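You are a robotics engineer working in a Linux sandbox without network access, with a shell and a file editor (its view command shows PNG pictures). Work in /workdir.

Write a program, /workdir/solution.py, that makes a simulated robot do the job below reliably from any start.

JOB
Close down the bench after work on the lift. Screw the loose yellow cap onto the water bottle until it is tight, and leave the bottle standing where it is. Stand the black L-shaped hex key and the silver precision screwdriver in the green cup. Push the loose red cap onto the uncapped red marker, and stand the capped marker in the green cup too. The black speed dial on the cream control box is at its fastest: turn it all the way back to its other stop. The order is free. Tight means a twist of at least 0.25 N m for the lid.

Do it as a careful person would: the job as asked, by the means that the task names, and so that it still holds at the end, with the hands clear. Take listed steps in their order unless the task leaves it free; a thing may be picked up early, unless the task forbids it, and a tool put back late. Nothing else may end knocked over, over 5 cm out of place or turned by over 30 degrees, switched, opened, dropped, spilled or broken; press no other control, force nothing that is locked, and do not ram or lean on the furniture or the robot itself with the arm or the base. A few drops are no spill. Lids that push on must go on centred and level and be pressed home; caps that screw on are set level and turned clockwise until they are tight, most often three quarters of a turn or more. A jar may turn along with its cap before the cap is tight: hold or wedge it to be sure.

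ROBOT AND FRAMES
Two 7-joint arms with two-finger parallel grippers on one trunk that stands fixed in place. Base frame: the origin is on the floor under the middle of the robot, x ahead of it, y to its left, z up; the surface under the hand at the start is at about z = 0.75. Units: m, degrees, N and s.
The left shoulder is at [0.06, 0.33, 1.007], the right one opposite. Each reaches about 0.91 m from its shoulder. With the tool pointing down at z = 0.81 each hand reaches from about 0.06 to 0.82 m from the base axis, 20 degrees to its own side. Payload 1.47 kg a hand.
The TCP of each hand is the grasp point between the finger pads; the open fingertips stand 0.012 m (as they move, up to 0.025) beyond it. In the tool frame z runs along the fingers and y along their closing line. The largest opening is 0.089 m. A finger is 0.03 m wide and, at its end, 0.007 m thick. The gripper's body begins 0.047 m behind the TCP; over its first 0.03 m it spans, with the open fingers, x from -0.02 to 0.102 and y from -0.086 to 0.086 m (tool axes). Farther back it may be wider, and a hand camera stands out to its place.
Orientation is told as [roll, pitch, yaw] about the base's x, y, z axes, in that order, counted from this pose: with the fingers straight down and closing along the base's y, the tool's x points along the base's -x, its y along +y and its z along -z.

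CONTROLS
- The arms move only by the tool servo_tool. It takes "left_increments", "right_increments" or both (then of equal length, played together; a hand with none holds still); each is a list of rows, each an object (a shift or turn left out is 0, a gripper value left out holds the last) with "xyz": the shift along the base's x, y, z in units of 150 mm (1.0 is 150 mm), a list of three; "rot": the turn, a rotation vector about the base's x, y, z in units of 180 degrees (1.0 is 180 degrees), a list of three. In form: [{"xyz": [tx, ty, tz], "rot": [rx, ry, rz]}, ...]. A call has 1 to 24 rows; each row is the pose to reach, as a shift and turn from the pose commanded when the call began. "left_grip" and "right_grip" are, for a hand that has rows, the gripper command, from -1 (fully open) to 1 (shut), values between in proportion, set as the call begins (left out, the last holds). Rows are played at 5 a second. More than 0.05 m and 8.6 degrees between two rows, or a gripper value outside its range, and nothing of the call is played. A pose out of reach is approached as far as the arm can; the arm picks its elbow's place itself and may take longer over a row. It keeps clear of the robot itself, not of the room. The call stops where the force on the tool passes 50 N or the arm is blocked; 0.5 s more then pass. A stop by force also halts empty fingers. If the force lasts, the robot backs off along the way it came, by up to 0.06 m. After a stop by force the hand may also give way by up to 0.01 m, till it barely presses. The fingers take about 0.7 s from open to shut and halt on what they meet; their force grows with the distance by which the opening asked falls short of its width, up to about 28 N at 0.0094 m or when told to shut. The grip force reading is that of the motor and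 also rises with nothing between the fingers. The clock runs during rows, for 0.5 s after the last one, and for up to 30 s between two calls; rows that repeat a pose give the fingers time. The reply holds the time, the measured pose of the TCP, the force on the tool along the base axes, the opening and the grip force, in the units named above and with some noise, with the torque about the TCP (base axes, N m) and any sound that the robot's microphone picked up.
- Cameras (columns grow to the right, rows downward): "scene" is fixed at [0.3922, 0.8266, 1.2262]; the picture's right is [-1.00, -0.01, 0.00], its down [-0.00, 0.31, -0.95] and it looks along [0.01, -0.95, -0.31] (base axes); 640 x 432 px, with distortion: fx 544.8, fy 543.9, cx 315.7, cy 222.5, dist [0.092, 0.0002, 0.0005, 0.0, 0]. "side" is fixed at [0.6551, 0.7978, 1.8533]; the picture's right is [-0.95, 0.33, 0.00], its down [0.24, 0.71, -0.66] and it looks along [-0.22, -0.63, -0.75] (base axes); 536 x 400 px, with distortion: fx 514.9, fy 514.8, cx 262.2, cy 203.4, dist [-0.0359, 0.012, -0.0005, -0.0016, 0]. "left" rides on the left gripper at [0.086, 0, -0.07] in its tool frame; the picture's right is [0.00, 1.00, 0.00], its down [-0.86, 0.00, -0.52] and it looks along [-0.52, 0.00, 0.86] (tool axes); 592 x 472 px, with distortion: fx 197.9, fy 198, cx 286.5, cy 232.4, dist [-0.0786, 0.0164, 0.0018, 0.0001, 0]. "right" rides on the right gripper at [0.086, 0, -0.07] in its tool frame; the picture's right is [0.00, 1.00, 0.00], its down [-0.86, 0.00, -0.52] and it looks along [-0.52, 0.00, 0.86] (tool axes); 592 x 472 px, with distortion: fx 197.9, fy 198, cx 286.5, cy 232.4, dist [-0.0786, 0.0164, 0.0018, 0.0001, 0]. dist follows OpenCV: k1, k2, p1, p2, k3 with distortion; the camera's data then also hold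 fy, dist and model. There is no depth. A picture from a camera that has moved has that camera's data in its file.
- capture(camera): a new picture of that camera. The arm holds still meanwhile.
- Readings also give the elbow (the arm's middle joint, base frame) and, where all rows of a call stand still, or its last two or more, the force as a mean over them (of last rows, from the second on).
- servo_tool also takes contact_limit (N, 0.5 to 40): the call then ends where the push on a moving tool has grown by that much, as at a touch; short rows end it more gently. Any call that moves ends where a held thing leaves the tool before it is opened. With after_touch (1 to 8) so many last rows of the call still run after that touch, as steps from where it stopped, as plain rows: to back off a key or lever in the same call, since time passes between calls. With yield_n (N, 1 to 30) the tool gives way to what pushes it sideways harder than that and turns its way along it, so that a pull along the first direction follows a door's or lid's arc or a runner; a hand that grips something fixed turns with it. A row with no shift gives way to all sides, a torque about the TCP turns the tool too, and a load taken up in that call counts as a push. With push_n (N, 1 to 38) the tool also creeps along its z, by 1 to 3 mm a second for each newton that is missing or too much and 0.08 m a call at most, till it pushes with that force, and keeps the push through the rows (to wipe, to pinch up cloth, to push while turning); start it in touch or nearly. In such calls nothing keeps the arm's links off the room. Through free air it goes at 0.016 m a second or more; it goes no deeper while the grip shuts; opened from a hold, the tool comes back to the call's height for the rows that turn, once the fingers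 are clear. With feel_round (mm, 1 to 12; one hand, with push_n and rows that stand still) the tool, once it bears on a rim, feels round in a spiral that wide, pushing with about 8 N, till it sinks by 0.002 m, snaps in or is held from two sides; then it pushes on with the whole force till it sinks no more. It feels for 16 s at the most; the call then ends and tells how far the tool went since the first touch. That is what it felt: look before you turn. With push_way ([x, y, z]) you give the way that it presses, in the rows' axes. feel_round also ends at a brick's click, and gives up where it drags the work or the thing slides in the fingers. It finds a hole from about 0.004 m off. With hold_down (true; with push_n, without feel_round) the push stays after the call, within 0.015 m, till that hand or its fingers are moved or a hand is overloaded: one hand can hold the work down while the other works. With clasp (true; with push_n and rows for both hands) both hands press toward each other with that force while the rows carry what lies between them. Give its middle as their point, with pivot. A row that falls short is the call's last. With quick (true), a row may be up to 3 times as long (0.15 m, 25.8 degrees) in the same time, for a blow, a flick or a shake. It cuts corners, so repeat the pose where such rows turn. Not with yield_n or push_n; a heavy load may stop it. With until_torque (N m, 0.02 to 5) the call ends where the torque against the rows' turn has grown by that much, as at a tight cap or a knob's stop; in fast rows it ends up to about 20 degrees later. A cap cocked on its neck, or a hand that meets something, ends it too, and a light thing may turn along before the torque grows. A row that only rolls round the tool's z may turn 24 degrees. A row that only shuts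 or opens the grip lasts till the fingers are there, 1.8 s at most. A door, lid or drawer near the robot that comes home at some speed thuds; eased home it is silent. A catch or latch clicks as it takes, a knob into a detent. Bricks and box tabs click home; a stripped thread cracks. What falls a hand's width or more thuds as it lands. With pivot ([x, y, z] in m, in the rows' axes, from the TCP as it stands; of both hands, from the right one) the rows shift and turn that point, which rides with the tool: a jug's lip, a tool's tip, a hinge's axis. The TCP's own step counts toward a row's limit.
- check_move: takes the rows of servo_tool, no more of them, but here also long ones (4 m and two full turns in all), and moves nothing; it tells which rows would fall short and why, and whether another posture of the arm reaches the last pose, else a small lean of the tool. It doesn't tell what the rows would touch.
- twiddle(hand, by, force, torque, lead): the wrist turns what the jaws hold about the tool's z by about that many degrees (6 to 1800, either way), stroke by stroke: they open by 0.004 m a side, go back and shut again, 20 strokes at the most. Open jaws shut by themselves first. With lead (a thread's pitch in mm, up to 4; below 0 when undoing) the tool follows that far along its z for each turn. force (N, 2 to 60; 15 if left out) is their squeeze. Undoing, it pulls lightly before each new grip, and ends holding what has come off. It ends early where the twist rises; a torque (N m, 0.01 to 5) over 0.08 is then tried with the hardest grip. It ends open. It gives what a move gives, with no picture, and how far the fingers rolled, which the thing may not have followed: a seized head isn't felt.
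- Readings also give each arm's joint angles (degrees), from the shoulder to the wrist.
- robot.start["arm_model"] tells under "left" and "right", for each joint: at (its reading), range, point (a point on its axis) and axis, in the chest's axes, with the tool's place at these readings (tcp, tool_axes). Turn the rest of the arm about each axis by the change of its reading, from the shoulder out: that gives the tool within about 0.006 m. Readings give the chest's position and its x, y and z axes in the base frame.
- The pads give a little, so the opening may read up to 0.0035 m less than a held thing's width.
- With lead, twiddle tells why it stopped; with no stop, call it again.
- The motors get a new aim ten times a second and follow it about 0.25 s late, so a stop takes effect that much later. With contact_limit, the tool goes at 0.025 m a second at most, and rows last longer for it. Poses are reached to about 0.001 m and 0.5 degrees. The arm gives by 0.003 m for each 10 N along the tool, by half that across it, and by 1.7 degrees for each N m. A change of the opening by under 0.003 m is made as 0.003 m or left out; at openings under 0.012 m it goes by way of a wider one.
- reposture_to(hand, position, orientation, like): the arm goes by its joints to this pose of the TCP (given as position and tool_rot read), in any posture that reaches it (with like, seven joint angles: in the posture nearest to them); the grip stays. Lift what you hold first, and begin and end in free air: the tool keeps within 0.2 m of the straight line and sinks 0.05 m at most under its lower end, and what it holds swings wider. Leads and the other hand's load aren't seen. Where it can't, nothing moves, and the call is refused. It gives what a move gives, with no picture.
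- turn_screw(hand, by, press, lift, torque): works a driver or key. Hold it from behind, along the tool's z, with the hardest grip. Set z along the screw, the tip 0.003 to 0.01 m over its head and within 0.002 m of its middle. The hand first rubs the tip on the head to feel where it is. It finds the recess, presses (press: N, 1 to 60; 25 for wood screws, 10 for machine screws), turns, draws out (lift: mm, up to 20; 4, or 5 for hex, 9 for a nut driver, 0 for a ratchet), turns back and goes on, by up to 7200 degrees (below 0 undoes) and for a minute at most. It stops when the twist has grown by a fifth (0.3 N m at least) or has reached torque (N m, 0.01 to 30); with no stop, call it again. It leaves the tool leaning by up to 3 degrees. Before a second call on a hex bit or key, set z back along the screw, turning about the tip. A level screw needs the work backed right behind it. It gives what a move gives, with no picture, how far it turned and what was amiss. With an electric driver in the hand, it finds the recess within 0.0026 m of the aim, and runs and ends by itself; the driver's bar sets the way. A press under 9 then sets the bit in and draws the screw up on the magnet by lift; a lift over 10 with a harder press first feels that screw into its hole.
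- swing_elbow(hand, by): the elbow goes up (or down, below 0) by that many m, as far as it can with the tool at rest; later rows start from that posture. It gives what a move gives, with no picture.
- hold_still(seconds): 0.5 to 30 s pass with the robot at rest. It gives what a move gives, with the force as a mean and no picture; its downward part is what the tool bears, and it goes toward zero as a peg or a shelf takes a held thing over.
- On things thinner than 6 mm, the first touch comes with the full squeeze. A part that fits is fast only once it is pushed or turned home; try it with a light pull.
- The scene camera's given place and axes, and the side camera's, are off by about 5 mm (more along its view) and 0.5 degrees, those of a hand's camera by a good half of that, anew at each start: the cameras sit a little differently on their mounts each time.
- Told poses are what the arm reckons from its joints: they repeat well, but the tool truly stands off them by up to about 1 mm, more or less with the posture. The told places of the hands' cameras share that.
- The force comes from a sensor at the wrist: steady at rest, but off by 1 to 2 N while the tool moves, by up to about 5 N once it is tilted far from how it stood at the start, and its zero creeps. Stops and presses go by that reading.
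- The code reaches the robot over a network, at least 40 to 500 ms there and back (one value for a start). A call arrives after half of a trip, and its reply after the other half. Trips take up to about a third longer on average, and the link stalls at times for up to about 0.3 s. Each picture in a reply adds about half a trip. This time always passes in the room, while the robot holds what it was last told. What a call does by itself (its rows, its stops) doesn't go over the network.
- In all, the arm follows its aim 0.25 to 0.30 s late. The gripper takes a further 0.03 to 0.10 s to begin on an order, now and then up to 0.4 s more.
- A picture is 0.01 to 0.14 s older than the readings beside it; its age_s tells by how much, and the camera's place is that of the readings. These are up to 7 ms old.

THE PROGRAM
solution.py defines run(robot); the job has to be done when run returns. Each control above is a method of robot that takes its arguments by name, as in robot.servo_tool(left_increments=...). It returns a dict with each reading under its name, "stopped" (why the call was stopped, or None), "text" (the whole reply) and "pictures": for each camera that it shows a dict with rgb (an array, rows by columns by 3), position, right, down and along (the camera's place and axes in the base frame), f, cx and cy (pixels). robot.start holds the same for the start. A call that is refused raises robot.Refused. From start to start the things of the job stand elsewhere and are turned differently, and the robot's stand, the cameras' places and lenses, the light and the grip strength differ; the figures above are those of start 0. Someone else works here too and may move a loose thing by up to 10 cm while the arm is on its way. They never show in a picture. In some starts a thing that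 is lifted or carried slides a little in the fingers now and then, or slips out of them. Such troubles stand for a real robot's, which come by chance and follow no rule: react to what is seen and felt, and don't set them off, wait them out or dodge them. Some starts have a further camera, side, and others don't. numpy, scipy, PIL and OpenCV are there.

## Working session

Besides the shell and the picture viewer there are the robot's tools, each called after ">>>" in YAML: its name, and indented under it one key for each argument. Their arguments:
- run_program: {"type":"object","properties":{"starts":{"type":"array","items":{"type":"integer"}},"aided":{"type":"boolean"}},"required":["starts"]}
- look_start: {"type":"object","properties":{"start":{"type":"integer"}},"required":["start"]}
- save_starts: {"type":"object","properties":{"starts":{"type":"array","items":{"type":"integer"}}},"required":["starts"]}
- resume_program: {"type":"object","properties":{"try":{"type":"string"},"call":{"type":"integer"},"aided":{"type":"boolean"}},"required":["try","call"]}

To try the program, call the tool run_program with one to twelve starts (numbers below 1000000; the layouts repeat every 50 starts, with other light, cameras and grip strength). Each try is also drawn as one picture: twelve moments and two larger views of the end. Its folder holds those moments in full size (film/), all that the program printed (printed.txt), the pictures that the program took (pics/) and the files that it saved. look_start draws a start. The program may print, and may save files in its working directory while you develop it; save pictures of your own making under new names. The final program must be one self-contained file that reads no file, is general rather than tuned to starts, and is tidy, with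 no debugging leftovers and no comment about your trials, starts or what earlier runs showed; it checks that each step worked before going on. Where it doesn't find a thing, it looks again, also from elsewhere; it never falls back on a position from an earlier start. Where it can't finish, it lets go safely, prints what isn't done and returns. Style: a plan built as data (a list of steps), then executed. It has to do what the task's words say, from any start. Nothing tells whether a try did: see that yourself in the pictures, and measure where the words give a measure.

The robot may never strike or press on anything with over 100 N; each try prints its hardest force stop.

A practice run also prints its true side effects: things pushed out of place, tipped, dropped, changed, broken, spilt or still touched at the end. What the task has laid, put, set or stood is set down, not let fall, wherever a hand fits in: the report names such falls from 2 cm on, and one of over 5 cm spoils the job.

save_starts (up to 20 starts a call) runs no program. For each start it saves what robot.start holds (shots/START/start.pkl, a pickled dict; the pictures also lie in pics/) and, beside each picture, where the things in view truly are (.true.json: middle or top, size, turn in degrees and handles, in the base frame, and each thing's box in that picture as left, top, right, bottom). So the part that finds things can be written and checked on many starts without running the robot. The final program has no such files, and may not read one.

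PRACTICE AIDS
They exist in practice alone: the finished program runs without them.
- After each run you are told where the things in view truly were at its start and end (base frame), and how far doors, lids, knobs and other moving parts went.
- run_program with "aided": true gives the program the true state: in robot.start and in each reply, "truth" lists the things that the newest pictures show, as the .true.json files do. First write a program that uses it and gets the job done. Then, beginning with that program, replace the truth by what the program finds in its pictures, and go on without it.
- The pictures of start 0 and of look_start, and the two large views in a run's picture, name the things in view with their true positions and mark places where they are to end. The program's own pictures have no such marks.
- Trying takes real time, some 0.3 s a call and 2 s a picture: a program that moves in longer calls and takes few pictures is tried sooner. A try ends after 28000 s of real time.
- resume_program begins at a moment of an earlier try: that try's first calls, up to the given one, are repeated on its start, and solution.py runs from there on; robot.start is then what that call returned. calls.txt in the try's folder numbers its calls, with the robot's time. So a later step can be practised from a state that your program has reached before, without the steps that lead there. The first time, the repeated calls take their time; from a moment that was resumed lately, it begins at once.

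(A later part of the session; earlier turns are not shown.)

```bash
cd /workdir && cat src/g_job.py
```

```text
# ---------------------------------------------------------------- the job

SNUG, TIGHT, TIGHTEN_TO = 0.2, 0.3, 0.4     # N m on the lid
LEAST_TURN = 100.0                          # a lid that binds within fewer degrees is cocked


def inside_cup(spheres):
    """By how much the spheres, in the cup's frame, keep inside its wall where they are below its rim."""
    height = spheres[..., 2] / CUP_HEIGHT
    room = CUP_FOOT - 0.001 + (CUP_RIM - CUP_FOOT) * height - np.linalg.norm(spheres[..., :2], axis=-1)
    return np.where(height < 1, room - spheres[..., 3], 1.0).min(-1)


def from_cup_wall(spheres):
    height = np.minimum(spheres[..., 2], CUP_HEIGHT)
    beside = CUP_FOOT + (CUP_RIM - CUP_FOOT) * height / CUP_HEIGHT - np.linalg.norm(spheres[..., :2], axis=-1)
    return (np.hypot(beside, spheres[..., 2] - height) - spheres[..., 3]).min(-1)


def standing_in_cup(shape, upward, feet, tops, spins):
    """Poses, in the cup's frame, of a thing that stands on its floor at feet and points to tops at its rim's height."""
    foot = shape.outline[:, 2].max() if upward < 0 else 0.0
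    T = frame(feet, upward * (tops + CUP_HEIGHT * Z - feet), X) @ turn(Z, spins) @ pose(-foot * Z)
    return shifted(T, Z * (CUP_FLOOR - apply(T, shape.outline[::3])[..., 2].min(-1, keepdims=True)))


class Job(Handler):
    """The steps of the job. Each can be begun again after a Trouble."""

    def __init__(self, robot):
        super().__init__(robot)
        self.holder, self.tried_holders, self.lid_turn, self.dial, self.snags = None, [], 0.0, -DIAL_SWING, []

    # ---- the bottle

    def over_neck(self, sides):
        """Upright tool poses with the fingers round the lid as it sits on the bottle."""
        height = LID_LOOSE + 0.0045 + fingertip(WIDTHS["lid"])
        return tool(self.things["bottle"][:3, 3] + height * Z, sides)

    def bottle_holds(self, hand, *leave_out):
        """Tool poses that hold the bottle from various sides with the neck in view, and their merits, best first."""
        sides, lean, height = self.random.uniform((0, 85, 0.118), (10, 91, 0.125), (36 * 12, 3)).T
        sides = sides + np.repeat(np.arange(0.0, 360.0, 10.0), 12)
        poses = tool(self.things["bottle"][:3, 3] + height[:, None] * Z, sides, lean) @ pose(-0.007 * Z)
        space, turner = self.space(hand, leave_out, FULL_OPEN, loaded=False), self.rig.arms[OTHER[hand]]
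        befores = poses @ pose(-0.075 * Z)
        merits = space.merits(poses) + 0.5 * space.merits(befores) + 0.2 * space.merits(shifted(befores, 0.1 * Z))
        best = 12 * np.arange(36) + merits.reshape(36, 12).argmax(1)
        poses, merits = poses[best], merits[best]
        turning = self.over_neck(np.arange(-180.0, 180.0, 30.0))
        postures, comfort = turner.solve(turning)
        turning_arm = np.concatenate([turner.link_spheres(postures)[comfort.argmax()],
                                      moved_spheres(turning, gripper_spheres(0.04)[:7]).reshape(-1, 4)])
        links = space.arm.link_spheres(space.arm.solve(poses)[0])
        room, from_base = least_gap(links, turning_arm), least_gap(links, np.r_[turner.shoulder, 0.0][None])
        merits += 15 * np.minimum(room, 0.1) + 10 * np.minimum(from_base, 0.3) + 3 * min(comfort.max(), 0.35)
        best = best_first(np.where((room > 0.02) & (comfort.max() > 0), merits, -np.inf), 8)
        return poses[best], merits[best]

    def hold_bottle(self, hand):
        for _ in range(4):
            last = self.locate("bottle")
            self.make_way(OTHER[hand], last[:3, 3])
            holds = self.bottle_holds(hand)[0]
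            befores = holds @ pose(-0.075 * Z)
            k = self.go(hand, shifted(befores, 0.1 * Z), FULL_OPEN, lambda k: np.array([befores[k], holds[k]]))
            if k is None:
                break
            for goal in (befores[k], holds[k]):
                views = [self.look(hand)]
                self.notice_changes(views, "bottle")
                T = self.refit_bottle(views)
                if T is None or apart("bottle", last, T) > 0.015:
                    break
                if self.line(hand, shifted(goal, (T - last)[:3, 3]), step=0.005, contact_limit=4.0):
                    self.line(hand, befores[k], step=0.02)
                    break
            else:
                self.holder = hand
                self.fingers(hand, 2 * BOTTLE_RADIUS + 0.006)
                self.fingers(hand, 0.0)
                if abs(self.rig.opening(hand) - 2 * BOTTLE_RADIUS) < 0.008:
                    return
                self.free_bottle()
        raise Trouble("found no way to hold the bottle")

    def refit_bottle(self, views):
        """Finds the bottle by its neck where that is near and plain to see, else, if it stands free, by all of it."""
        neck, cleared = SHAPES["neck"], self.without_others(views, "bottle")
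        T = refine(neck, self.things["bottle"], cleared, (0.003 * X, 0.003 * Y, 0.001 * Z))
        if match_of(neck, T, cleared) > neck.least_match:
            self.things["bottle"] = shifted(T, (TABLE - T[2, 3]) * Z)
        elif not self.holder:
            return self.refit("bottle", views)
        return self.things["bottle"]

    def free_bottle(self):
        if self.holder:
            hand, self.holder = self.holder, None
            self.fingers(hand, FULL_OPEN)
            self.line(hand, self.rig.pose(hand) @ pose(-0.075 * Z), step=0.02)

    def seats(self, grip, rise):
        """Tool poses that have the lid level over the neck, turned every way."""
        return (shifted(self.things["bottle"], (BOTTLE_HEIGHT + rise) * Z) @ turn(Z, np.arange(0.0, 360.0, 5.0))
                @ np.linalg.inv(grip))

    def without_ring(self, views):
        return [view.hiding(alike=pieces_of("neck", self.things["bottle"])[:1]) for view in views]

    def look_at_lid(self, hand, and_neck=False):
        views = [self.look(hand), self.look(self.holder)]
        if and_neck:
            self.refit_bottle(views)
        if patches_of(SHAPES["lid"], self.carried(hand), self.without_others(views[1:], "lid", "bottle"), 0.9):
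            self.refit_load(hand, self.without_ring(views), "bottle")
        return self.carried(hand)

    def sits_well(self, lid):
        offset = lid[:3, 3] - self.things["bottle"][:3, 3]
        return np.linalg.norm(offset[:2]) < 0.006 and offset[2] < LID_LOOSE + 0.0025 and lid[2, 2] > 0.993

    def sink_lid(self, hand, reach):
        """Aims the lid at the neck and lowers it, feeling round so many mm if it stands up; True if it sits well."""
        for looks in range(3):
            lid = self.look_at_lid(hand, and_neck=looks == 0)
            level = frame(self.things["bottle"][:3, 3] + (BOTTLE_HEIGHT + 0.003) * Z, Z, lid[:3, 0])
            self.line(hand, level @ np.linalg.inv(self.held[hand][1]), step=0.004, contact_limit=3.0)
            if apart("lid", lid, level) < 0.002:
                break
        self.shift(hand, -0.014 * Z, step=0.0012, contact_limit=3.0)
        if not self.sits_well(self.carried(hand)):
            self.press(hand, -Z, 8.0, feel_round=reach)
        return self.sits_well(self.look_at_lid(hand))

    def seat_lid(self, hand):
        """Sets the held lid level on the neck, turned so that the holder sees it past the fingers, and lets go."""
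        seats = self.seats(self.held[hand][1], 0.016)
        across = abs(seats[:, :3, 0] @ self.rig.pose(self.holder)[:3, 1])
        best = best_first(self.space(hand).merits(seats) - 4 * abs(across - 0.5), 24)[::3]
        there = self.go(hand, seats[best], onward=lambda k: shifted(seats[best[k]], -0.026 * Z)[None]) is not None
        for reach in (4.0, 5.0, 7.0) if there else ():
            if self.sink_lid(hand, reach):
                self.things["lid"] = self.carried(hand)
                return self.leave_lid(hand)
            self.shift(hand, 0.02 * Z, step=0.004)
        self.free_bottle()
        self.set_down(hand)
        raise Trouble("could not set the lid on the neck")

    def leave_lid(self, hand):
        self.release(hand)
        self.shift(hand, 0.025 * Z)

    def lid_on_neck(self):
        """The lid's pose if the hands see it on the neck, else None."""
        shape, seat = SHAPES["lid"], shifted(self.things["bottle"], LID_LOOSE * Z)
        self.things["lid"] = seat
        views = self.without_ring(self.without_others([self.look(hand) for hand in HANDS], "lid", "bottle"))
        sight = unit(self.rig.pose(self.holder)[:3, 2] * (1, 1, 0))
        self.things["lid"] = refine(shape, seat, views, (0.002 * X, 0.002 * Y, 0.002 * Z), [0.08 * sight])
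        if match_of(shape, self.things["lid"], views) < shape.least_match:
            del self.things["lid"]
            self.fallen.add("lid")
        return self.things.get("lid")

    def grip_lid(self, hand):
        """Shuts the upright fingers on the lid, with the wrist wound back; gives the twist that is read with none."""
        arm, starts = self.rig.arms[hand], self.over_neck(np.arange(-180.0, 180.0, 5.0))
        postures, comfort = arm.solve(starts)
        best = best_first(np.where(comfort > 0.1, -arm.roll * postures[:, 6], -np.inf), 30)[::3]
        k = self.go(hand, shifted(starts[best], 0.025 * Z), WIDTHS["lid"] + 0.012,
                    lambda k: starts[best[k]] @ turn(Z, np.arange(0.0, 130.0, 15.0)))
        if k is None or self.line(hand, starts[best[k]], step=0.005, contact_limit=4.0):
            raise Trouble("found no way to grip the lid on the bottle")
        at_rest = self.rig.moment(hand)[2]
        self.fingers(hand, 0.0)
        if abs(self.rig.opening(hand) - WIDTHS["lid"]) > 0.003:
            raise Trouble("the fingers missed the lid on the bottle")
        return at_rest

    def twist_lid(self, hand, angles, **options):
        T = self.rig.pose(hand)
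        stopped = self.play(hand, turned(T, T[:3, 3], Z, -np.asarray(angles)), **options)
        self.lid_turn -= np.degrees(difference(T, self.rig.pose(hand))[1][2])
        return stopped

    def turn_lid(self, hand, at_rest):
        """Turns the gripped lid clockwise as far as the wrist goes; True if it took the torque before that.

        A stop by torque lets the hand spring back, so the last degrees go in steps, each with the twist read.
        """
        def room():
            return 168 - self.rig.arms[hand].roll * np.degrees(self.rig.joints(hand)[6])

        for _ in range(3):
            if room() < 24:
                return False
            if self.twist_lid(hand, np.arange(8.0, min(161.0, room() - 4), 8.0), push_n=6.0, until_torque=SNUG):
                break
        twists = [0.0]
        while twists[-1] < TIGHTEN_TO and len(twists) < 20 and room() > 0:
            self.twist_lid(hand, [2.0] * 3)
            twists.append(self.rig.moment(hand)[2] - at_rest)
        return twists[-1] >= TIGHT

    def lift_lid(self, hand):
        """Turns a gripped lid that does not sit well back, and takes it off unless its thread holds it."""
        if 0 < self.lid_turn < LEAST_TURN:
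            self.twist_lid(hand, -np.arange(8.0, self.lid_turn + 16, 8.0))
        T = self.rig.pose(hand)
        if self.shift(hand, 0.012 * Z, step=0.001, contact_limit=3.0):
            self.line(hand, T, step=0.002)
            return self.leave_lid(hand)
        self.held[hand], self.lid_turn = ("lid", centred(np.linalg.inv(T) @ self.things.pop("lid"))), 0.0
        self.shift(hand, 0.015 * Z)

    def screw_lid(self, hand):
        """Seats the lid if need be and turns it, stroke by stroke, until it is tight."""
        for _ in range(6):
            if self.carrier("lid"):
                self.seat_lid(hand)
            if self.lid_on_neck() is None:
                raise Trouble("the lid is not on the neck")
            well = self.lid_turn > LEAST_TURN or self.sits_well(self.things["lid"])
            at_rest = self.grip_lid(hand)
            tight = well and self.turn_lid(hand, at_rest)
            if not well or (tight and self.lid_turn < LEAST_TURN) or (not tight and self.lid_turn > 800):
                self.lift_lid(hand)
                continue
            self.leave_lid(hand)
            if tight:
                return
        raise Trouble("the lid does not get tight")

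    def close_bottle(self):
        self.locate("bottle")
        merits = {hand: self.bottle_holds(hand, "lid", OTHER[hand])[1].max(initial=-np.inf) + 0.7 * SIDE[hand]
                  - 2.0 * (hand in self.held) - 1.5 * self.tried_holders.count(hand) for hand in HANDS}
        holder = max(HANDS, key=merits.get)
        hand = OTHER[holder]
        self.tried_holders.append(holder)
        if holder in self.held:
            self.set_down(holder)
        if "lid" in self.missing():
            self.survey()
        if "lid" in self.things and self.things["lid"][2, 3] < TABLE + 0.1:
            space = self.space(hand, ["lid", holder], WIDTHS["lid"])
            self.take("lid", [hand], lambda _, grip: 0.3 * space.merits(self.seats(grip, 0.0)).max())
        self.hold_bottle(holder)
        self.screw_lid(hand)
        self.join("bottle", "lid", "closed bottle")
        self.free_bottle()

    # ---- the dial

    def dial_strokes(self, hand, count=500):
        """Paths along which the fingers, astride the dial's bar, turn it past its slow stop; the best first."""
        box, random = self.things["box"], self.random
        lean, back = random.uniform(-15, 52, count), random.choice((0.0, 180.0), count, p=(0.8, 0.2))
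        first, last = random.uniform(-22, 22, (2, count)) * random.choice((0.0, 0.5, 1.0), count)
        part, rolls = np.linspace(0, 1, 22)[:, None], np.maximum(abs(first), abs(last))
        sides = bearing(box[:3, 0]) + self.dial + part * (DIAL_SWING + 13 - self.dial) + back
        paths = np.swapaxes(straddle(at(box, (0, 0, DIAL_TOP - 0.005)), sides, lean, first + part * (last - first),
                                     0.018, TABLE + DIAL_TOP - 0.0125), 0, 1)
        space = self.space(hand, [OTHER[hand]], 0.02)
        merits = -0.08 * rolls - 0.01 * abs(lean - 15) - back / 180
        for k, rise in ((0, 0.0), (7, 0.0), (14, 0.0), (-1, 0.0), (0, 0.04), (-1, 0.04)):
            usable = np.isfinite(merits)
            merits[usable] += space.merits(shifted(paths[usable, k], rise * Z), 0.003) / 6
        best = best_first(merits, 6)
        return paths[best], merits[best], rolls[best]

    def read_dial(self, hand):
        """Looks at the box from where the hand is; False if it is not where it was or the dial can't be read."""
        last, view = self.things["box"], self.look(hand)
        box = self.refit("box", [view])
        angle = None if box is None else dial_angle(box, view)
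        self.dial = self.dial if angle is None else angle
        return angle is not None and np.linalg.norm((box - last)[:3, 3]) < 0.012

    def turn_dial(self):
        for _ in range(4):
            last = self.locate("box")
            hand, (paths, _, rolls) = max(((hand, self.dial_strokes(hand)) for hand in HANDS),
                                          key=lambda choice: max(choice[1][1], default=-np.inf))
< truncated lines 290-355 >
...):
        """Holds the cap in line with the marker, its mouth a little before the tip."""
        for looks in range(6):
            marker, cap = self.look_at_cap(marker_hand, cap_hand, afresh=looks == 0)
            aimed = frame(at(marker, (0, 0, MARKER_LENGTH + 0.007)), marker[:3, 2], cap[:3, 0])
            self.line(cap_hand, aimed @ np.linalg.inv(cap) @ self.rig.pose(cap_hand), step=0.01)
            if looks and np.linalg.norm(np.cross((aimed - cap)[:3, 3], marker[:3, 2])) < 0.0007:
                break

    def cap_gap(self, marker_hand, cap_hand):
        """How far the cap has yet to go."""
        return (np.linalg.inv(self.carried(marker_hand)) @ self.carried(cap_hand))[2, 3] - BARREL_END

    def push_cap(self, marker_hand, cap_hand, feel):
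        """Slides the cap over the neck, feeling for it if so told, and presses it; True if it has gone home."""
        way = -self.carried(marker_hand)[:3, 2]
        self.rig.heard = ""
        self.shift(cap_hand, (self.cap_gap(marker_hand, cap_hand) + 0.003) * way, step=0.002, contact_limit=4.0)
        if feel and self.cap_gap(marker_hand, cap_hand) > 0.013:
            self.press(cap_hand, way, 8.0, feel_round=3.0)
        if self.cap_gap(marker_hand, cap_hand) > 0.013:
            return False
        for force in (22.0, 32.0):
            if "snap" not in self.rig.heard:
                self.press(cap_hand, way, force, rows=10)
        self.look_at_cap(marker_hand, cap_hand, afresh=True)
        return self.cap_gap(marker_hand, cap_hand) < (0.007 if "snap" in self.rig.heard else 0.0)

    def cap_marker(self):
        places = {name: self.poses()[name] if self.carrier(name) else self.locate(name) for name in ("marker", "cap")}
        cap_hand = self.carrier("cap") or OTHER.get(self.carrier("marker")) or (
            "left" if places["cap"][1, 3] > places["marker"][1, 3] else "right")
        marker_hand = OTHER[cap_hand]
        for name, hand in (("marker", marker_hand), ("cap", cap_hand)):
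            if not self.carrier(name):
                self.take(name, [hand])
        markers, caps, axes = self.meetings(marker_hand, cap_hand)
        if len(markers):
            self.make_way(cap_hand, markers[0, :3, 3])
        k = self.go(marker_hand, markers)
        if k is None or self.go(cap_hand, shifted(caps[[k]], 0.06 * axes[k]), onward=lambda _: caps[[k]]) is None:
            raise Trouble("found no way to bring cap and marker together")
        for tries in range(4):
            self.aim_cap(marker_hand, cap_hand)
            if self.push_cap(marker_hand, cap_hand, feel=tries > 0):
                return self.keep_capped_marker(marker_hand, cap_hand)
            back = 0.042 - self.cap_gap(marker_hand, cap_hand)
            self.shift(cap_hand, back * self.carried(marker_hand)[:3, 2], step=0.01)
        raise Trouble("the cap does not go home")

    def keep_capped_marker(self, marker_hand, cap_hand):
        """Lets go with the hand that has the worse way to the cup."""
        grips = {marker_hand: self.held[marker_hand][1], cap_hand: self.held[cap_hand][1] @ pose(-BARREL_END * Z)}
        merits = {hand: self.cup_merit("capped marker", hand, grips[hand]) for hand in HANDS if "cup" in self.things}
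        keeper = max(HANDS, key=lambda hand: max(merits.get(hand, 0.0), -10.0) + (hand == cap_hand))
        self.join("marker", "cap", "capped marker")
        self.held = {keeper: ("capped marker", grips[keeper])}
        self.release(OTHER[keeper], 0.02)
        self.line(OTHER[keeper], self.rig.pose(OTHER[keeper]) @ pose(-0.06 * Z), step=0.02)

    # ---- the cup

    def cup_spots(self, name, grip, short):
        """Poses, in the cup's frame, in which the thing leans toward the wall and the hand keeps clear of it."""
        shape, hand, count = SHAPES[name], gripper_spheres(WIDTHS[name] + 0.01), 4000
        upward = 1.0 if np.linalg.inv(grip)[2, 3] > shape.middle[2] else -1.0
        fall, foot, spin, *sides = self.random.uniform((0.004, 0, 0, 0, 0), (0.025, 1, 360, 360, 360), (count, 5)).T
        feet = heading(sides[0]) * 0.02 * np.sqrt(foot)[:, None]
        tops = heading(sides[1]) * (CUP_RIM - WIDTHS[name] / 2 - fall)[:, None]
        spots = shifted(standing_in_cup(shape, upward, feet, tops, spin), short * Z)
        tilt = np.degrees(np.arccos(abs(spots[:, 2, 2])))
        room = inside_cup(moved_spheres(spots, shape.spheres[::2]))
        fits = np.flatnonzero((tilt > 4) & (tilt < 22) & (room > 0.003))
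        tools = spots[fits] @ np.linalg.inv(grip)
        gaps, liking = from_cup_wall(moved_spheres(tools, hand)), -0.03 * tilt[fits] - 50 * fall[fits]
        merits = liking + 150 * np.minimum(gaps, 0.012) + 60 * np.minimum(room[fits], 0.007) - tools[:, 2, 2]
        best = best_first(np.where(gaps > 0.004, merits + self.random.random(len(gaps)), -np.inf), 40)
        spots = turn(Z, self.random.uniform(0, 15, (len(best), 1)) + np.arange(0, 360, 15)) @ spots[fits[best], None]
        spots, merits = spots.reshape(-1, 4, 4), np.repeat(liking[best], 24) - 150 * short
        spheres = moved_spheres(spots, shape.spheres[::2])
        for inside in self.snags + [moved_spheres(T, SHAPES[other].spheres[::2]) for other, T in self.in_cup.items()]:
            inside = inside[inside[:, 2] > 0.012]
            gaps = np.min([least_gap(spheres + (0, 0, rise, 0), inside) for rise in np.arange(0, 0.16, 0.02)], 0)
            merits += 150 * np.minimum(gaps, 0.008) - 2 * (gaps < 0.001)
        return spots, merits

    def cup_goals(self, name, hand, grip):
        """Tool poses that stand the thing in the cup, or as nearly as the hand fits in, and the merit of each."""
        cup, space = self.locate("cup"), self.space(hand, [name, "marker", "cap", OTHER[hand]], WIDTHS[name] + 0.01, False)
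        for short in (0.0, 0.01, 0.035)[:2 + any(WIDTHS[other] > WIDTHS[name] for other in self.in_cup)]:
            spots, merits = self.cup_spots(name, grip, short)
            goals = cup @ spots @ np.linalg.inv(grip)
            merits += space.merits(goals)
            usable = np.isfinite(merits)
            merits[usable] += 0.3 * space.merits(shifted(goals[usable], self.cup_lift() * Z))
            if np.isfinite(merits).any():
                break
        return goals, merits

    def cup_merit(self, name, hand, grip):
        return self.cup_goals(name, hand, grip)[1].max(initial=-np.inf)

    def cup_lift(self):
        """From how far above its place a thing is lowered."""
        tops = [apply(T, SHAPES[name].outline)[:, 2].max() for name, T in self.in_cup.items()]
        return 0.018 + max([CUP_HEIGHT] + tops)

    def aim_over_cup(self, hand):
        """Brings the load over the cup and looks at both, from the side too; gives the pose that stands it, or None."""
        name, lift = self.held[hand][0], self.cup_lift() * Z
        for _ in range(4):
            goals, merits = self.cup_goals(name, hand, self.held[hand][1])
            goals = goals[best_first(merits, 18)[::3]]
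            hovers = shifted(goals, lift)
            self.make_way(OTHER[hand], self.things["cup"][:3, 3])
            k = self.go(hand, hovers, onward=lambda k: between(hovers[k], goals[k]))
            if k is None:
                return None
            spot = np.linalg.inv(self.things["cup"]) @ goals[k] @ self.held[hand][1]
            views = [self.look(hand)]
            self.notice_changes(views, "cup")
            if OTHER[hand] not in self.held:
                view = self.watch(OTHER[hand], at(self.carried(hand), SHAPES[name].middle), (25, 60), (0.14, 0.28),
                                  lambda sights: 2.5 * abs(sights @ goals[k, :3, 1]))
                views += [view] if view else []
            self.refit_load(hand, views, "cup")
            if self.refit("cup", views) is not None:
                goal = self.things["cup"] @ spot @ np.linalg.inv(self.held[hand][1])
                room = self.space(hand, opening=WIDTHS[name] + 0.01, loaded=False).hand_gaps(goal)
                if room > 0.002 and np.linalg.norm((goal - goals[k])[:3, 3]) < 0.02:
                    self.line(hand, shifted(goal, lift), step=0.02)
                    return goal
        raise Trouble("could not take aim at the cup")

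    def stand_in_cup(self, name):
        if name in self.missing():
            self.survey()
            if name in self.missing() and name in self.look_into_cup("left", name):
                return
        for _ in range(4):
            hand = self.carrier(name) or self.take(name, HANDS, lambda hand, grip: self.cup_merit(name, hand, grip))
            goal = self.aim_over_cup(hand)
            if goal is None:
                self.set_down(hand)
                continue
            hover, cup = self.rig.pose(hand), self.things["cup"]
            if not self.line(hand, shifted(goal, 0.015 * Z), step=0.005, contact_limit=3.0):
                self.line(hand, shifted(goal, -0.004 * Z), step=0.0015, contact_limit=2.0)
            spot = np.linalg.inv(cup) @ self.carried(hand)
            foot = min(moved_spheres(spot, SHAPES[name].spheres), key=lambda sphere: sphere[2])
            arrived = foot[2] - foot[3] < CUP_FLOOR + 0.016 or self.rig.pose(hand)[2, 3] < goal[2, 3] + 0.002
            if arrived and match_of(SHAPES["cup"], cup, self.without_others([self.look(hand)], "cup")) > 0.62:
                self.in_cup[name], self.snags = spot, []
                self.release(hand, 0.01)
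                self.line(hand, hover, step=0.02)
                return self.check_in_cup(name, hand)
            self.snags += [] if arrived else [foot[None]]
            self.line(hand, hover, step=0.02)
        raise Trouble(f"the {name} does not go down into the cup")

    def find_in_cup(self, name, view, evidence, upward):
        """The pose, in the cup's frame, upright or against the wall, that explains the most evidence; how surely."""
        shape, cup, last = SHAPES[name], self.things["cup"], self.in_cup.get(name)
        limits = np.array([CUP_FOOT, CUP_FOOT, CUP_RIM, CUP_RIM, 180.0])
        tried = self.random.uniform(-limits, limits, (30000, 5))
        tried[::20, 2:4] = tried[::20, :2]
        for spread in (0.2, 0.12, 0.07, 0.04, 0.02):
            feet, tops = (np.pad(tried[:, k:k + 2], ((0, 0), (0, 1))) for k in (0, 2))
            poses = standing_in_cup(shape, upward, feet, tops, tried[:, 4])
            spheres = moved_spheres(poses, shape.spheres[::2])
            leans = inside_cup(np.where(spheres[..., 2:3] > 0.05, spheres, 1.0)) < 0.005
            upright = (abs(poses[:, 2, 2]) > 0.998) & shape.round
            fits = np.flatnonzero((leans | upright) & (inside_cup(spheres) > -0.003))[:3000]
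            gains, sizes = explained(shape, cup @ poses[fits], view, evidence[[int(name != "key"), 2]])
            moved = 0.0 if last is None else np.linalg.norm(
                spheres[fits] - moved_spheres(last, shape.spheres[::2]), axis=-1).mean(-1)
            best = np.argsort(2000 * np.minimum(moved, 0.015) - gains)[:12]
            kept = tried[fits[best]]
            tried = np.concatenate([kept, self.random.normal(np.repeat(kept, 40, 0), spread * limits)])
        return gains[best[0]] / (sizes[best[0]] + 100), poses[fits[best[0]]]

    def look_into_cup(self, hand, *sought):
        """Finds how the things in the cup stand now, the thick ones first; gives the names of those that it sees."""
        mouth = at(self.locate("cup"), (0, 0, CUP_HEIGHT))
        self.make_way(OTHER[hand], mouth)
        view = self.watch(hand, mouth, (10, 35), (0.09, 0.16), lambda sights: -12 * sights[:, 2]) or self.look(hand)
        names, seen = sorted({*self.in_cup, *sought}, key=WIDTHS.get, reverse=True), []
        if self.refit("cup", [view]) is None:
            return seen
        evidence = cup_evidence(self.without_others([view], "cup", *names)[0], self.things["cup"])
        for name in names:
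            upwards = [np.sign(self.in_cup[name][2, 2])] if name in self.in_cup else [1.0, -1.0]
            sureness, T = max((self.find_in_cup(name, view, evidence, upward) for upward in upwards),
                              key=lambda fit: fit[0])
            if sureness > (0.25 if name in self.in_cup else 0.35):
                self.in_cup[name] = T
                seen.append(name)
                evidence *= 1 - cv2.dilate(view.cover(pieces_of(name, self.things["cup"] @ T)), np.ones((7, 7)))
        return seen

    def check_in_cup(self, name, hand):
        """Makes sure of a thing that was let go in the cup: it is seen in there, or else nowhere round the cup."""
        if name not in self.look_into_cup(hand):
            spot = self.in_cup.pop(name)
            self.survey()
            if name in self.things or "cup" not in self.things:
                raise Trouble(f"the {name} is not in the cup")
            self.in_cup[name] = spot

    # ---- between the steps

    def recover(self):
        """Opens the fingers that carry nothing and lets go of the bottle."""
        for hand in HANDS:
            if hand not in self.held and hand != self.holder and self.rig.opening(hand) < 0.04:
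                self.release(hand)
        if self.holder and not self.carrier("lid"):
            self.lid_on_neck()
        self.free_bottle()

    def let_go(self):
        for hand in list(self.held):
            self.set_down(hand)

    def withdraw(self):
        for hand in HANDS:
            self.park(hand)


@dataclass
class Step:
    title: str
    action: str
    arguments: tuple = ()
    after: str = ""


PLAN = [
    Step("screw the lid onto the bottle", "close_bottle"),
    Step("turn the speed dial to slow", "turn_dial"),
    Step("stand the hex key in the cup", "stand_in_cup", ("key",)),
    Step("stand the screwdriver in the cup", "stand_in_cup", ("screwdriver",)),
    Step("push the cap onto the marker", "cap_marker"),
    Step("stand the marker in the cup", "stand_in_cup", ("capped marker",), after="push the cap onto the marker"),
]


def attempt(title, action, *arguments):
    try:
        action(*arguments)
        return True
    except Trouble as trouble:
        print(f"{title}: {trouble}")
    except (ArithmeticError, LookupError, TypeError, ValueError, cv2.error) as error:
        print(f"{title}: could not be worked out ({error!r})")
    return False


def run(robot):
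    job, done = Job(robot), set()
    attempt("look over the bench", job.survey)
    for step in PLAN * 2:
        if step.title in done or (step.after and step.after not in done):
            continue
        for _ in range(4):
            if attempt(step.title, getattr(job, step.action), *step.arguments):
                done.add(step.title)
                break
            attempt("get free", job.recover)
        else:
            attempt("let go", job.let_go)
    attempt("withdraw", job.withdraw)
    for step in PLAN:
        print(("done: " if step.title in done else "NOT done: ") + step.title)
```

```bash
cd /workdir && sed -n 288,358p src/g_job.py; cat src/e_bench.py
```

```text
            hand, (paths, _, rolls) = max(((hand, self.dial_strokes(hand)) for hand in HANDS),
                                          key=lambda choice: max(choice[1][1], default=-np.inf))
            self.make_way(OTHER[hand], last[:3, 3])
            k = self.go(hand, shifted(paths[:, 0], 0.04 * Z), 0.03,
                        lambda k: np.array([*paths[k], shifted(paths[k, -1], 0.04 * Z)]))
            if k is None:
                break
            planned = self.dial
            if not self.read_dial(hand) or abs(self.dial - planned) > 10:
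                continue
            path, roll = self.things["box"] @ np.linalg.inv(last) @ paths[k], np.radians(rolls[k])
            self.line(hand, shifted(path[0], 0.02 * Z), 0.02)
            if not self.line(hand, path[0], step=0.003, contact_limit=3.0):
                self.fingers(hand, DIAL_WIDTH * np.cos(roll) + 0.011 * np.sin(roll) + 0.0015)
                self.play(hand, path[1:], until_torque=0.3)
                self.release(hand, 0.011)
            self.shift(hand, 0.04 * Z)
            self.fingers(hand, 0.04)
            if self.read_dial(hand) and self.dial > DIAL_SWING - 7:
                return
        raise Trouble("the dial did not get to its slow stop")

    # ---- the marker

    def meetings(self, marker_hand, cap_hand, count=2500):
        """Poses of the two hands, low over bare bench, with the cap home on the marker; the best first."""
        grips = [np.linalg.inv(self.held[hand][1]) for hand in (marker_hand, cap_hand)]
        side, rise, spin, askew = self.random.uniform((15, 5, -180, -25), (165, 70, 180, 25), (count, 4)).T
        axes = heading(side * SIDE[cap_hand]) * np.cos(np.radians(rise))[:, None] + np.sin(np.radians(rise))[:, None] * Z
        points = self.random.uniform((0.42, -0.28, 0.86), (0.62, 0.28, 1.1), (count, 3))
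        joint = frame(points, axes, X)
        cameras = [bearing(at(grip, self.mounts[marker_hand][:3, 3])) for grip in grips]
        quarter = cameras[0] - cameras[1] + self.random.choice((-90.0, 90.0), count) + askew
        markers = joint @ turn(Z, spin) @ pose(-BARREL_END * Z) @ grips[0]
        caps = joint @ turn(Z, spin + quarter) @ grips[1]
        merits = -0.02 * abs(askew) - 8 * points[:, 2] - 1.5 * markers[:, 2, 2] - 2 * (inset(self.top, points) < 0.14)
        for name in set(TALL) & set(self.things):
            merits += 15 * np.minimum(np.linalg.norm((points - self.things[name][:3, 3])[:, :2], axis=1), 0.13)
        for hand, poses in ((marker_hand, markers), (cap_hand, caps), (cap_hand, shifted(caps, 0.05 * axes)),
                            (marker_hand, markers @ pose(-0.06 * Z)), (cap_hand, caps @ pose(-0.06 * Z))):
            usable = np.isfinite(merits)
            merits[usable] += self.space(hand, [OTHER[hand], "marker", "cap"]).merits(poses[usable], 0.035) * 0.6
        best = best_first(merits, 60)
        if len(best):
            arms = [np.concatenate([moved_spheres(poses[best], gripper_spheres(WIDTHS["cap"])),
                                    self.rig.arms[hand].link_spheres(self.rig.arms[hand].solve(poses[best])[0])], 1)
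                    for hand, poses in ((marker_hand, markers), (cap_hand, caps))]
            room = least_gap(*arms)
            merits[best] += np.where(room > 0.008, 100 * np.minimum(room, 0.025), -np.inf)
        best = best[best_first(merits[best], 5)]
        return markers[best], caps[best], axes[best]

    def look_at_cap(self, marker_hand, cap_hand, afresh):
        """The poses of marker and cap. Each hand's view tells how far the cap's mouth is beside the marker's neck."""
        views = [self.look(marker_hand), self.look(cap_hand)]
        for hand, name in ((marker_hand, "marker"), (cap_hand, "cap")):
            clear = self.without_others(views, name)
            if afresh or match_of(SHAPES[name], self.carried(hand), clear) < 0.6:
                if self.refit_load(hand, views) < 0.7 * SHAPES[name].least_match:
                    raise Trouble(f"the {name} is not to be seen in the hand")
        marker, cap = self.carried(marker_hand), self.carried(cap_hand)
        asides = np.array([unit(np.cross(marker[:3, 2], cap[:3, 3] - view.camera[:3, 3])) for view in views])
        offsets = [(seen_aside(view, cap, (0.002, 0.008), PEN_RADIUS, aside),
                    seen_aside(view, marker, (0.096, 0.106), NECK_RADIUS, aside)) for view, aside in zip(views, asides)]
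        offsets = [0.0 if None in pair else pair[0] - pair[1] for pair in offsets]
        return marker, shifted(cap, np.linalg.pinv(asides, 0.2) @ offsets)

    def aim_cap(self, marker_hand, cap_hand):
        """Holds the cap in line with the marker, its mouth a little before the tip."""
        for looks in range(6):
            marker, cap = self.look_at_cap(marker_hand, cap_hand, afresh=looks == 0)


# ---------------------------------------------------------------- what is where, and getting about

PARKED = {hand: tool((0.3, 0.52 * SIDE[hand], 1.08), 70.0 * SIDE[hand]) for hand in HANDS}
LOOKOUTS = [((0.42, 0.3, 1.05), 80.0), ((0.55, 0.16, 1.05), 10.0), ((0.36, 0.12, 1.05), 120.0),
            ((0.56, 0.4, 1.05), 30.0), ((0.33, 0.42, 1.05), -40.0), ((0.42, 0.1, 1.05), -30.0)]
HOVER = 0.07
TALL = ("bottle", "closed bottle", "cup")
WIDTHS = {"lid": 2 * LID_RADIUS, "cap": 2 * PEN_RADIUS, "marker": 2 * PEN_RADIUS, "capped marker": 2 * PEN_RADIUS,
          "key": 2 * KEY_RADIUS, "screwdriver": 0.015}


def near(T, name, reach=0.14):
    x, y, _ = at(T, SHAPES[name].middle)
    return x - reach, x + reach, y - reach, y + reach


def apart(name, A, B):
    """How far the thing's outline lies apart between two of its poses."""
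    return np.linalg.norm(apply(A, SHAPES[name].outline) - apply(B, SHAPES[name].outline), axis=1).max()


class Bench:
    """Keeps track of the things, looks at them and moves the hands among them."""

    def __init__(self, robot):
        self.rig, self.random = Rig(robot), np.random.default_rng(0)
        self.loose = ["cup", "box", "bottle", "marker", "lid", "cap", "screwdriver", "key"]
        self.things, self.in_cup, self.held, self.fallen = {}, {}, {}, set()
        self.top, self.clutter, self.earlier, self.wood = None, np.zeros((0, 3)), [], dict.fromkeys(HANDS, WOOD)
        self.first_pictures = {hand: [robot.start["pictures"][hand]] for hand in HANDS}
        self.mounts = {hand: np.linalg.inv(self.rig.pose(hand)) @ told_camera(self.first_pictures[hand][0])
                       for hand in HANDS}
        self.first_stances = [self.stance(hand, self.first_pictures[hand][0]) for hand in HANDS]

    def carrier(self, name):
        return next((hand for hand, (load, _) in self.held.items() if load == name), None)

    def carried(self, hand):
        return self.rig.pose(hand) @ self.held[hand][1]

    def poses(self):
        """Where each thing is whose place is known."""
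        in_cup = {name: self.things["cup"] @ T for name, T in self.in_cup.items() if "cup" in self.things}
        return {**self.things, **in_cup, **{name: self.carried(hand) for hand, (name, _) in self.held.items()}}

    def missing(self):
        return [name for name in self.loose if name not in self.poses() and name not in self.in_cup]

    def join(self, first, second, whole):
        """Notes that two things have become one."""
        self.loose = [name for name in self.loose if name not in (first, second)] + [whole]
        self.things.pop(second, None)
        if first in self.things:
            self.things[whole] = self.things.pop(first)

    # ---- looking

    def stance(self, hand, picture):
        """A picture with the pose of its hand, and the pieces of that hand and of the other arm."""
        own, other = ([apply(self.rig.pose(h), piece) for piece in gripper_outlines(self.rig.opening(h))]
                      for h in (hand, OTHER[hand]))
        spheres = self.rig.spheres(OTHER[hand])
        other += [skin(sphere[None] * (1, 1, 1, 1.15), 40) for sphere in spheres[spheres[:, 3] > 0.02]]
        return hand, picture, self.rig.pose(hand), own, other

    def view(self, hand, picture, T, own, other):
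        view = View(picture, T @ self.mounts[hand], self.wood[hand], other).hiding(before=own)
        view.cues()
        self.wood[hand] = view.wood
        if self.top is not None:
            view.back_with(self.top)
        return view

    def look(self, hand):
        return self.view(*self.stance(hand, self.rig.picture(hand)))

    def without_others(self, views, name=None, *beside):
        """The views without the robot and the known things, as far as they can hide or resemble the one named."""
        poses, cues, cleared = self.poses(), SHAPES[name].cues if name else (), []
        parts = [(part.cue, apply(T, part.outline)) for other, T in poses.items()
                 if other != name and other not in beside for part in SHAPES[other].parts]
        for view in views:
            far = view.depth(apply(poses[name], SHAPES[name].outline)).mean() if name in poses else np.inf
            alike, before, behind = [], [], []
            for cue, piece in parts + [("", piece) for piece in view.other_arm]:
                (alike if cue in cues else behind if view.depth(piece).min() > far else before).append(piece)
            cleared.append(view.hiding(alike, before, behind))
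        return cleared

    def refit(self, name, views, *beside):
        """Finds a thing again at or near its last place; forgets it if it is not there."""
        views, last = self.without_others(views, name, *beside), self.things.pop(name)
        T = search(name, views, self.top, self.earlier, near(last, name), last)
        if T is not None:
            self.things[name] = T
        return T

    def notice_changes(self, views, *but):
        """Follows any thing that the views show to have left its place."""
        for name, last in list(self.things.items()):
            shape = SHAPES[name]
            clear = [] if name in but else self.without_others(views, name)
            if (any(patch.shares.min() > 0.5 for patch in patches_of(shape, last, clear, 0.9))
                    and match_of(shape, last, clear, 1.6) < 0.6 * shape.least_match):
                T = search(name, clear, self.top, self.earlier, near(last, name), last)
                self.things[name] = last if T is None else T

    def lookout_stances(self, lookout):
        (x, y, z), camera_side = lookout
        stances = []
        for hand in HANDS:
            goal = tool((x, y * SIDE[hand], z), camera_side * SIDE[hand])
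            if hand not in self.held and self.go(hand, goal[None], FULL_OPEN) is not None:
                stances.append(self.stance(hand, self.rig.picture(hand)))
        return stances

    def first_views(self):
        """Looks over the bench, and learns from that how the cameras sit and where the bench ends."""
        stances = self.first_stances + self.lookout_stances(LOOKOUTS[0]) + self.lookout_stances(LOOKOUTS[1])
        for hand in HANDS:
            pictures = [picture for h, picture, *_ in stances if h == hand]
            self.mounts[hand] = find_mount(pictures, self.mounts[hand], self.rig.opening(hand))
        views = [self.view(*stance) for stance in stances]
        self.top = find_bench_top(self.without_others(views))
        for view in views:
            view.back_with(self.top)
        return views

    def survey(self, lookalike=()):
        """Looks from one place after another until every loose thing is found, but not in the look-alike pieces."""
        first = self.top is None
        views, lookouts = (self.first_views(), LOOKOUTS[2:]) if first else ([], LOOKOUTS)
        for lookout in [None] * first + lookouts:
            if lookout:
                views += [self.view(*stance) for stance in self.lookout_stances(lookout)]
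                self.notice_changes(views[-2:])
            for name in self.missing() if views else []:
                clear = [view.hiding(alike=lookalike) for view in self.without_others(views, name)]
                T = search(name, clear, self.top, self.earlier)
                if T is not None:
                    self.things[name] = T
                if T is not None and not self.earlier:
                    own = cKDTree(apply(T, SHAPES[name].spheres[:, :3]))
                    self.clutter = self.clutter[own.query(self.clutter)[0] > 0.025]
            if not self.missing():
                break
        if first:
            views = self.without_others(views)
            self.clutter = np.concatenate([find_clutter(views), fence_of(self.top)])
            known = [piece for name, T in self.things.items() for piece in pieces_of(name, T)]
            self.earlier = [view.hiding(alike=known) for view in views[:6]] if not self.missing() else []

    def look_elsewhere(self, name):
        """Takes a thing that can't be got at for a look-alike, if it is then found in another place."""
        last, self.earlier = self.locate(name), []
        del self.things[name]
        self.survey(pieces_of(name, last))
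        self.things.setdefault(name, last)

    def locate(self, name):
        if name not in self.things:
            self.survey()
        if name not in self.things:
            raise Trouble(f"the {name} is not to be seen")
        return self.things[name]

    def watch(self, hand, point, leans, distances, merit_of=None):
        """A view of the point from this hand, or None; merit_of tells how good each direction of sight is."""
        sides, lean, distance = self.random.uniform(*np.transpose([(-180, 180), leans, distances]), (400, 3)).T
        poses = tool(point, sides, lean) @ pose(-distance[:, None] * Z)
        eyes = at(poses, self.mounts[hand][:3, 3])
        sights = unit(point - eyes)
        merits = self.space(hand).merits(poses, 0.03) - 8 * distance + (merit_of(sights) if merit_of else 0.0)
        tall = [self.rig.spheres(OTHER[hand])] + [moved_spheres(T, SHAPES[name].spheres[::20])
                                                  for name, T in self.things.items() if name in TALL]
        rays = np.pad(np.linspace(eyes, point, 8, axis=1)[:, :5], ((0, 0), (0, 0), (0, 1)))
        merits -= 4 * (least_gap(rays, np.concatenate(tall)) < 0.02)
        behind = point + sights * (TABLE - point[2]) / np.minimum(sights[:, 2:], -0.01)
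        merits -= 3 * (inset(self.top, behind) < min(0.08, point[2] - TABLE))
        return None if self.go(hand, poses[best_first(merits, 6)], 0.06) is None else self.look(hand)

    def refit_load(self, hand, views, *beside):
        """Finds how the load really sits: it can have slid between the pads, or turned on them."""
        name, grip = self.held[hand]
        shape, T, views = SHAPES[name], self.rig.pose(hand), self.without_others(views, name, *beside)
        pinch = pose((0, 0, fingertip(WIDTHS[name]) - 0.008))
        x, y, z = T[:3, :3].T

        def fit(slid):
            fitted = refine(shape, T @ slid, views, (0.002 * x, 0.0008 * y, 0.002 * z),
                            (0.008 * x, 0.05 * y, 0.008 * z), (np.linalg.inv(slid) @ pinch)[:3, 3])
            return match_of(shape, fitted, views), np.linalg.inv(T) @ fitted

        match, slid = fit(grip)
        if match < 0.8:
            slides = [pinch @ pose((dx, 0, dz)) @ turn(Y, angle) @ np.linalg.inv(pinch) @ grip
                      for dx, dz in ((0, 0), (-0.008, 0), (0.008, 0), (0, 0.008), (0, -0.008))
                      for angle in (0, -8, 8, -17, 17, -28, 28, -40, 40)]
            other = fit(max(slides, key=lambda slide: match_of(shape, T @ slide, views, 2.0)))
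            match, slid = other if other[0] > match + 0.1 else (match, slid)
        if match > 0.7 * shape.least_match:
            self.held[hand] = name, slid
        return match

    # ---- moving

    def space(self, hand, leave_out=(), opening=None, loaded=True):
        """What this hand has to keep clear of, but for the things or the other hand that are left out."""
        name, grip = self.held.get(hand, (None, None))
        base = np.r_[self.rig.arms[OTHER[hand]].shoulder, 0.0] + [(0, 0, 0, 0.155), (0, 0, -0.17, 0.1)]
        spheres = [moved_spheres(T, SHAPES[thing].spheres) for thing, T in self.poses().items()
                   if thing not in leave_out and thing != name]
        spheres += [base] + ([] if OTHER[hand] in leave_out else [self.rig.spheres(OTHER[hand])])
        load = None
        if name and loaded:
            load = moved_spheres(grip, SHAPES[name].spheres[::1 + len(SHAPES[name].spheres) // 60])
        return Space(self.rig.arms[hand], np.concatenate([skin(np.concatenate(spheres)), self.clutter]),
                     self.rig.opening(hand) if opening is None else opening, load)

    def check_loads(self):
        for hand, (name, _) in list(self.held.items()):
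            if self.rig.opening(hand) < 0.45 * WIDTHS[name]:
                del self.held[hand]
                self.fallen.add(name)
                self.rig.call("hold_still", seconds=3.0)
                raise Trouble(f"the {name} slipped from the fingers")

    def play(self, hand, path, opening=None, **options):
        """Moves a hand, and makes sure afterwards that neither hand has lost its load."""
        stopped = self.rig.play(hand, path, opening, **options)
        self.check_loads()
        return stopped

    def line(self, hand, goal, opening=None, step=0.04, **options):
        path = between(self.rig.pose(hand), goal, step)
        return self.play(hand, np.concatenate([path, path[-1:]]), opening, **options)

    def shift(self, hand, by, **options):
        return self.line(hand, shifted(self.rig.pose(hand), by), **options)

    def fingers(self, hand, opening):
        self.play(hand, self.rig.pose(hand)[None], opening)

    def release(self, hand, by=0.012):
        self.held.pop(hand, None)
        self.fingers(hand, self.rig.opening(hand) + by)

    def press(self, hand, way, force, rows=1, **options):
        self.play(hand, np.array([self.rig.pose(hand)] * rows), push_n=force, push_way=list(way), **options)

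    def travel(self, hand, space, goal, onward, opening, most_drift):
        """Goes to the goal by rows, or with no most_drift by way of a swing aloft; False if there is no way."""
        start, posture = self.rig.pose(hand), self.rig.joints(hand)
        if most_drift:
            path = space.route(start, posture, goal, onward, most_drift)
            if path is None or not self.rig.gets_through(hand, np.concatenate([path, onward])):
                return False
            stopped = self.play(hand, path, opening)
        else:
            legs = space.detour(start, posture, goal, onward)
            if legs is None or not self.rig.gets_through(hand, legs[0]):
                return False
            stopped = self.play(hand, legs[0], opening)
            swung = not stopped and self.rig.reposture(hand, legs[2][0], legs[1])
            self.check_loads()
            if not stopped and not (swung and self.rig.gets_through(hand, np.concatenate([legs[2], onward]))):
                return False
            stopped = stopped or self.play(hand, legs[2])
        shift, spin = difference(self.rig.pose(hand), goal)
        if stopped or np.linalg.norm(shift) > 0.008 or np.linalg.norm(spin) > 0.07:
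            raise Trouble(f"the {hand} hand did not get through: {stopped or 'it fell short'}")
        return True

    def go(self, hand, goals, opening=None, onward=lambda k: np.zeros((0, 4, 4))):
        """Takes the hand to the first of the goals to which there is a way; gives its number, or None."""
        space = self.space(hand, opening=opening)
        manners = [(np.pi,), (None,)] if hand in self.held else [(1.0, None), (np.pi,)]
        for drifts, k in itertools.product(manners, range(len(goals))):
            if any(self.travel(hand, space, goals[k], onward(k), opening, drift) for drift in drifts):
                return k
        return None

    def park(self, hand):
        if np.linalg.norm(difference(self.rig.pose(hand), PARKED[hand])[0]) > 0.1:
            self.go(hand, shifted(PARKED[hand], np.array([0 * Z, 0.08 * Z, 0.08 * X])))

    def make_way(self, hand, point):
        """Leaves room for the other hand to work at the point. A load stays low, and well over the bench."""
        if hand not in self.held:
            return self.park(hand)
        space, now = self.space(hand), self.rig.pose(hand)
        x, y, spin = self.random.uniform((0.36, -0.1, -180), (0.68, 0.52, 180), (700, 3)).T
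        poses = pose(np.stack([x, y * SIDE[hand], 0 * x], -1)) @ turn(Z, spin) @ pose(rotation=now[:3, :3])
        poses = np.concatenate([now[None], shifted(poses, (TABLE + HOVER - space.lowest(poses))[:, None] * Z)])
        lane = np.pad(np.linspace(self.rig.arms[OTHER[hand]].shoulder, point, 8), ((0, 0), (0, 1)))
        arm = np.concatenate([moved_spheres(poses, space.all), space.arm.link_spheres(space.arm.solve(poses)[0])], 1)
        room = least_gap(arm * (1, 1, 0, 1), lane * (1, 1, 0, 1))
        shift, spin = difference(now, poses)
        merits = (space.merits(poses, 0.03) + 40 * np.minimum(room, 0.2) - 3 * np.linalg.norm(shift, axis=1)
                  - 0.4 * np.linalg.norm(spin, axis=1) - 3 * (inset(self.top, poses[:, :3, 3]) < 0.1))
        if room[0] < 0.18 and merits.argmax() > 0:
            self.go(hand, poses[best_first(merits, 4)])
```

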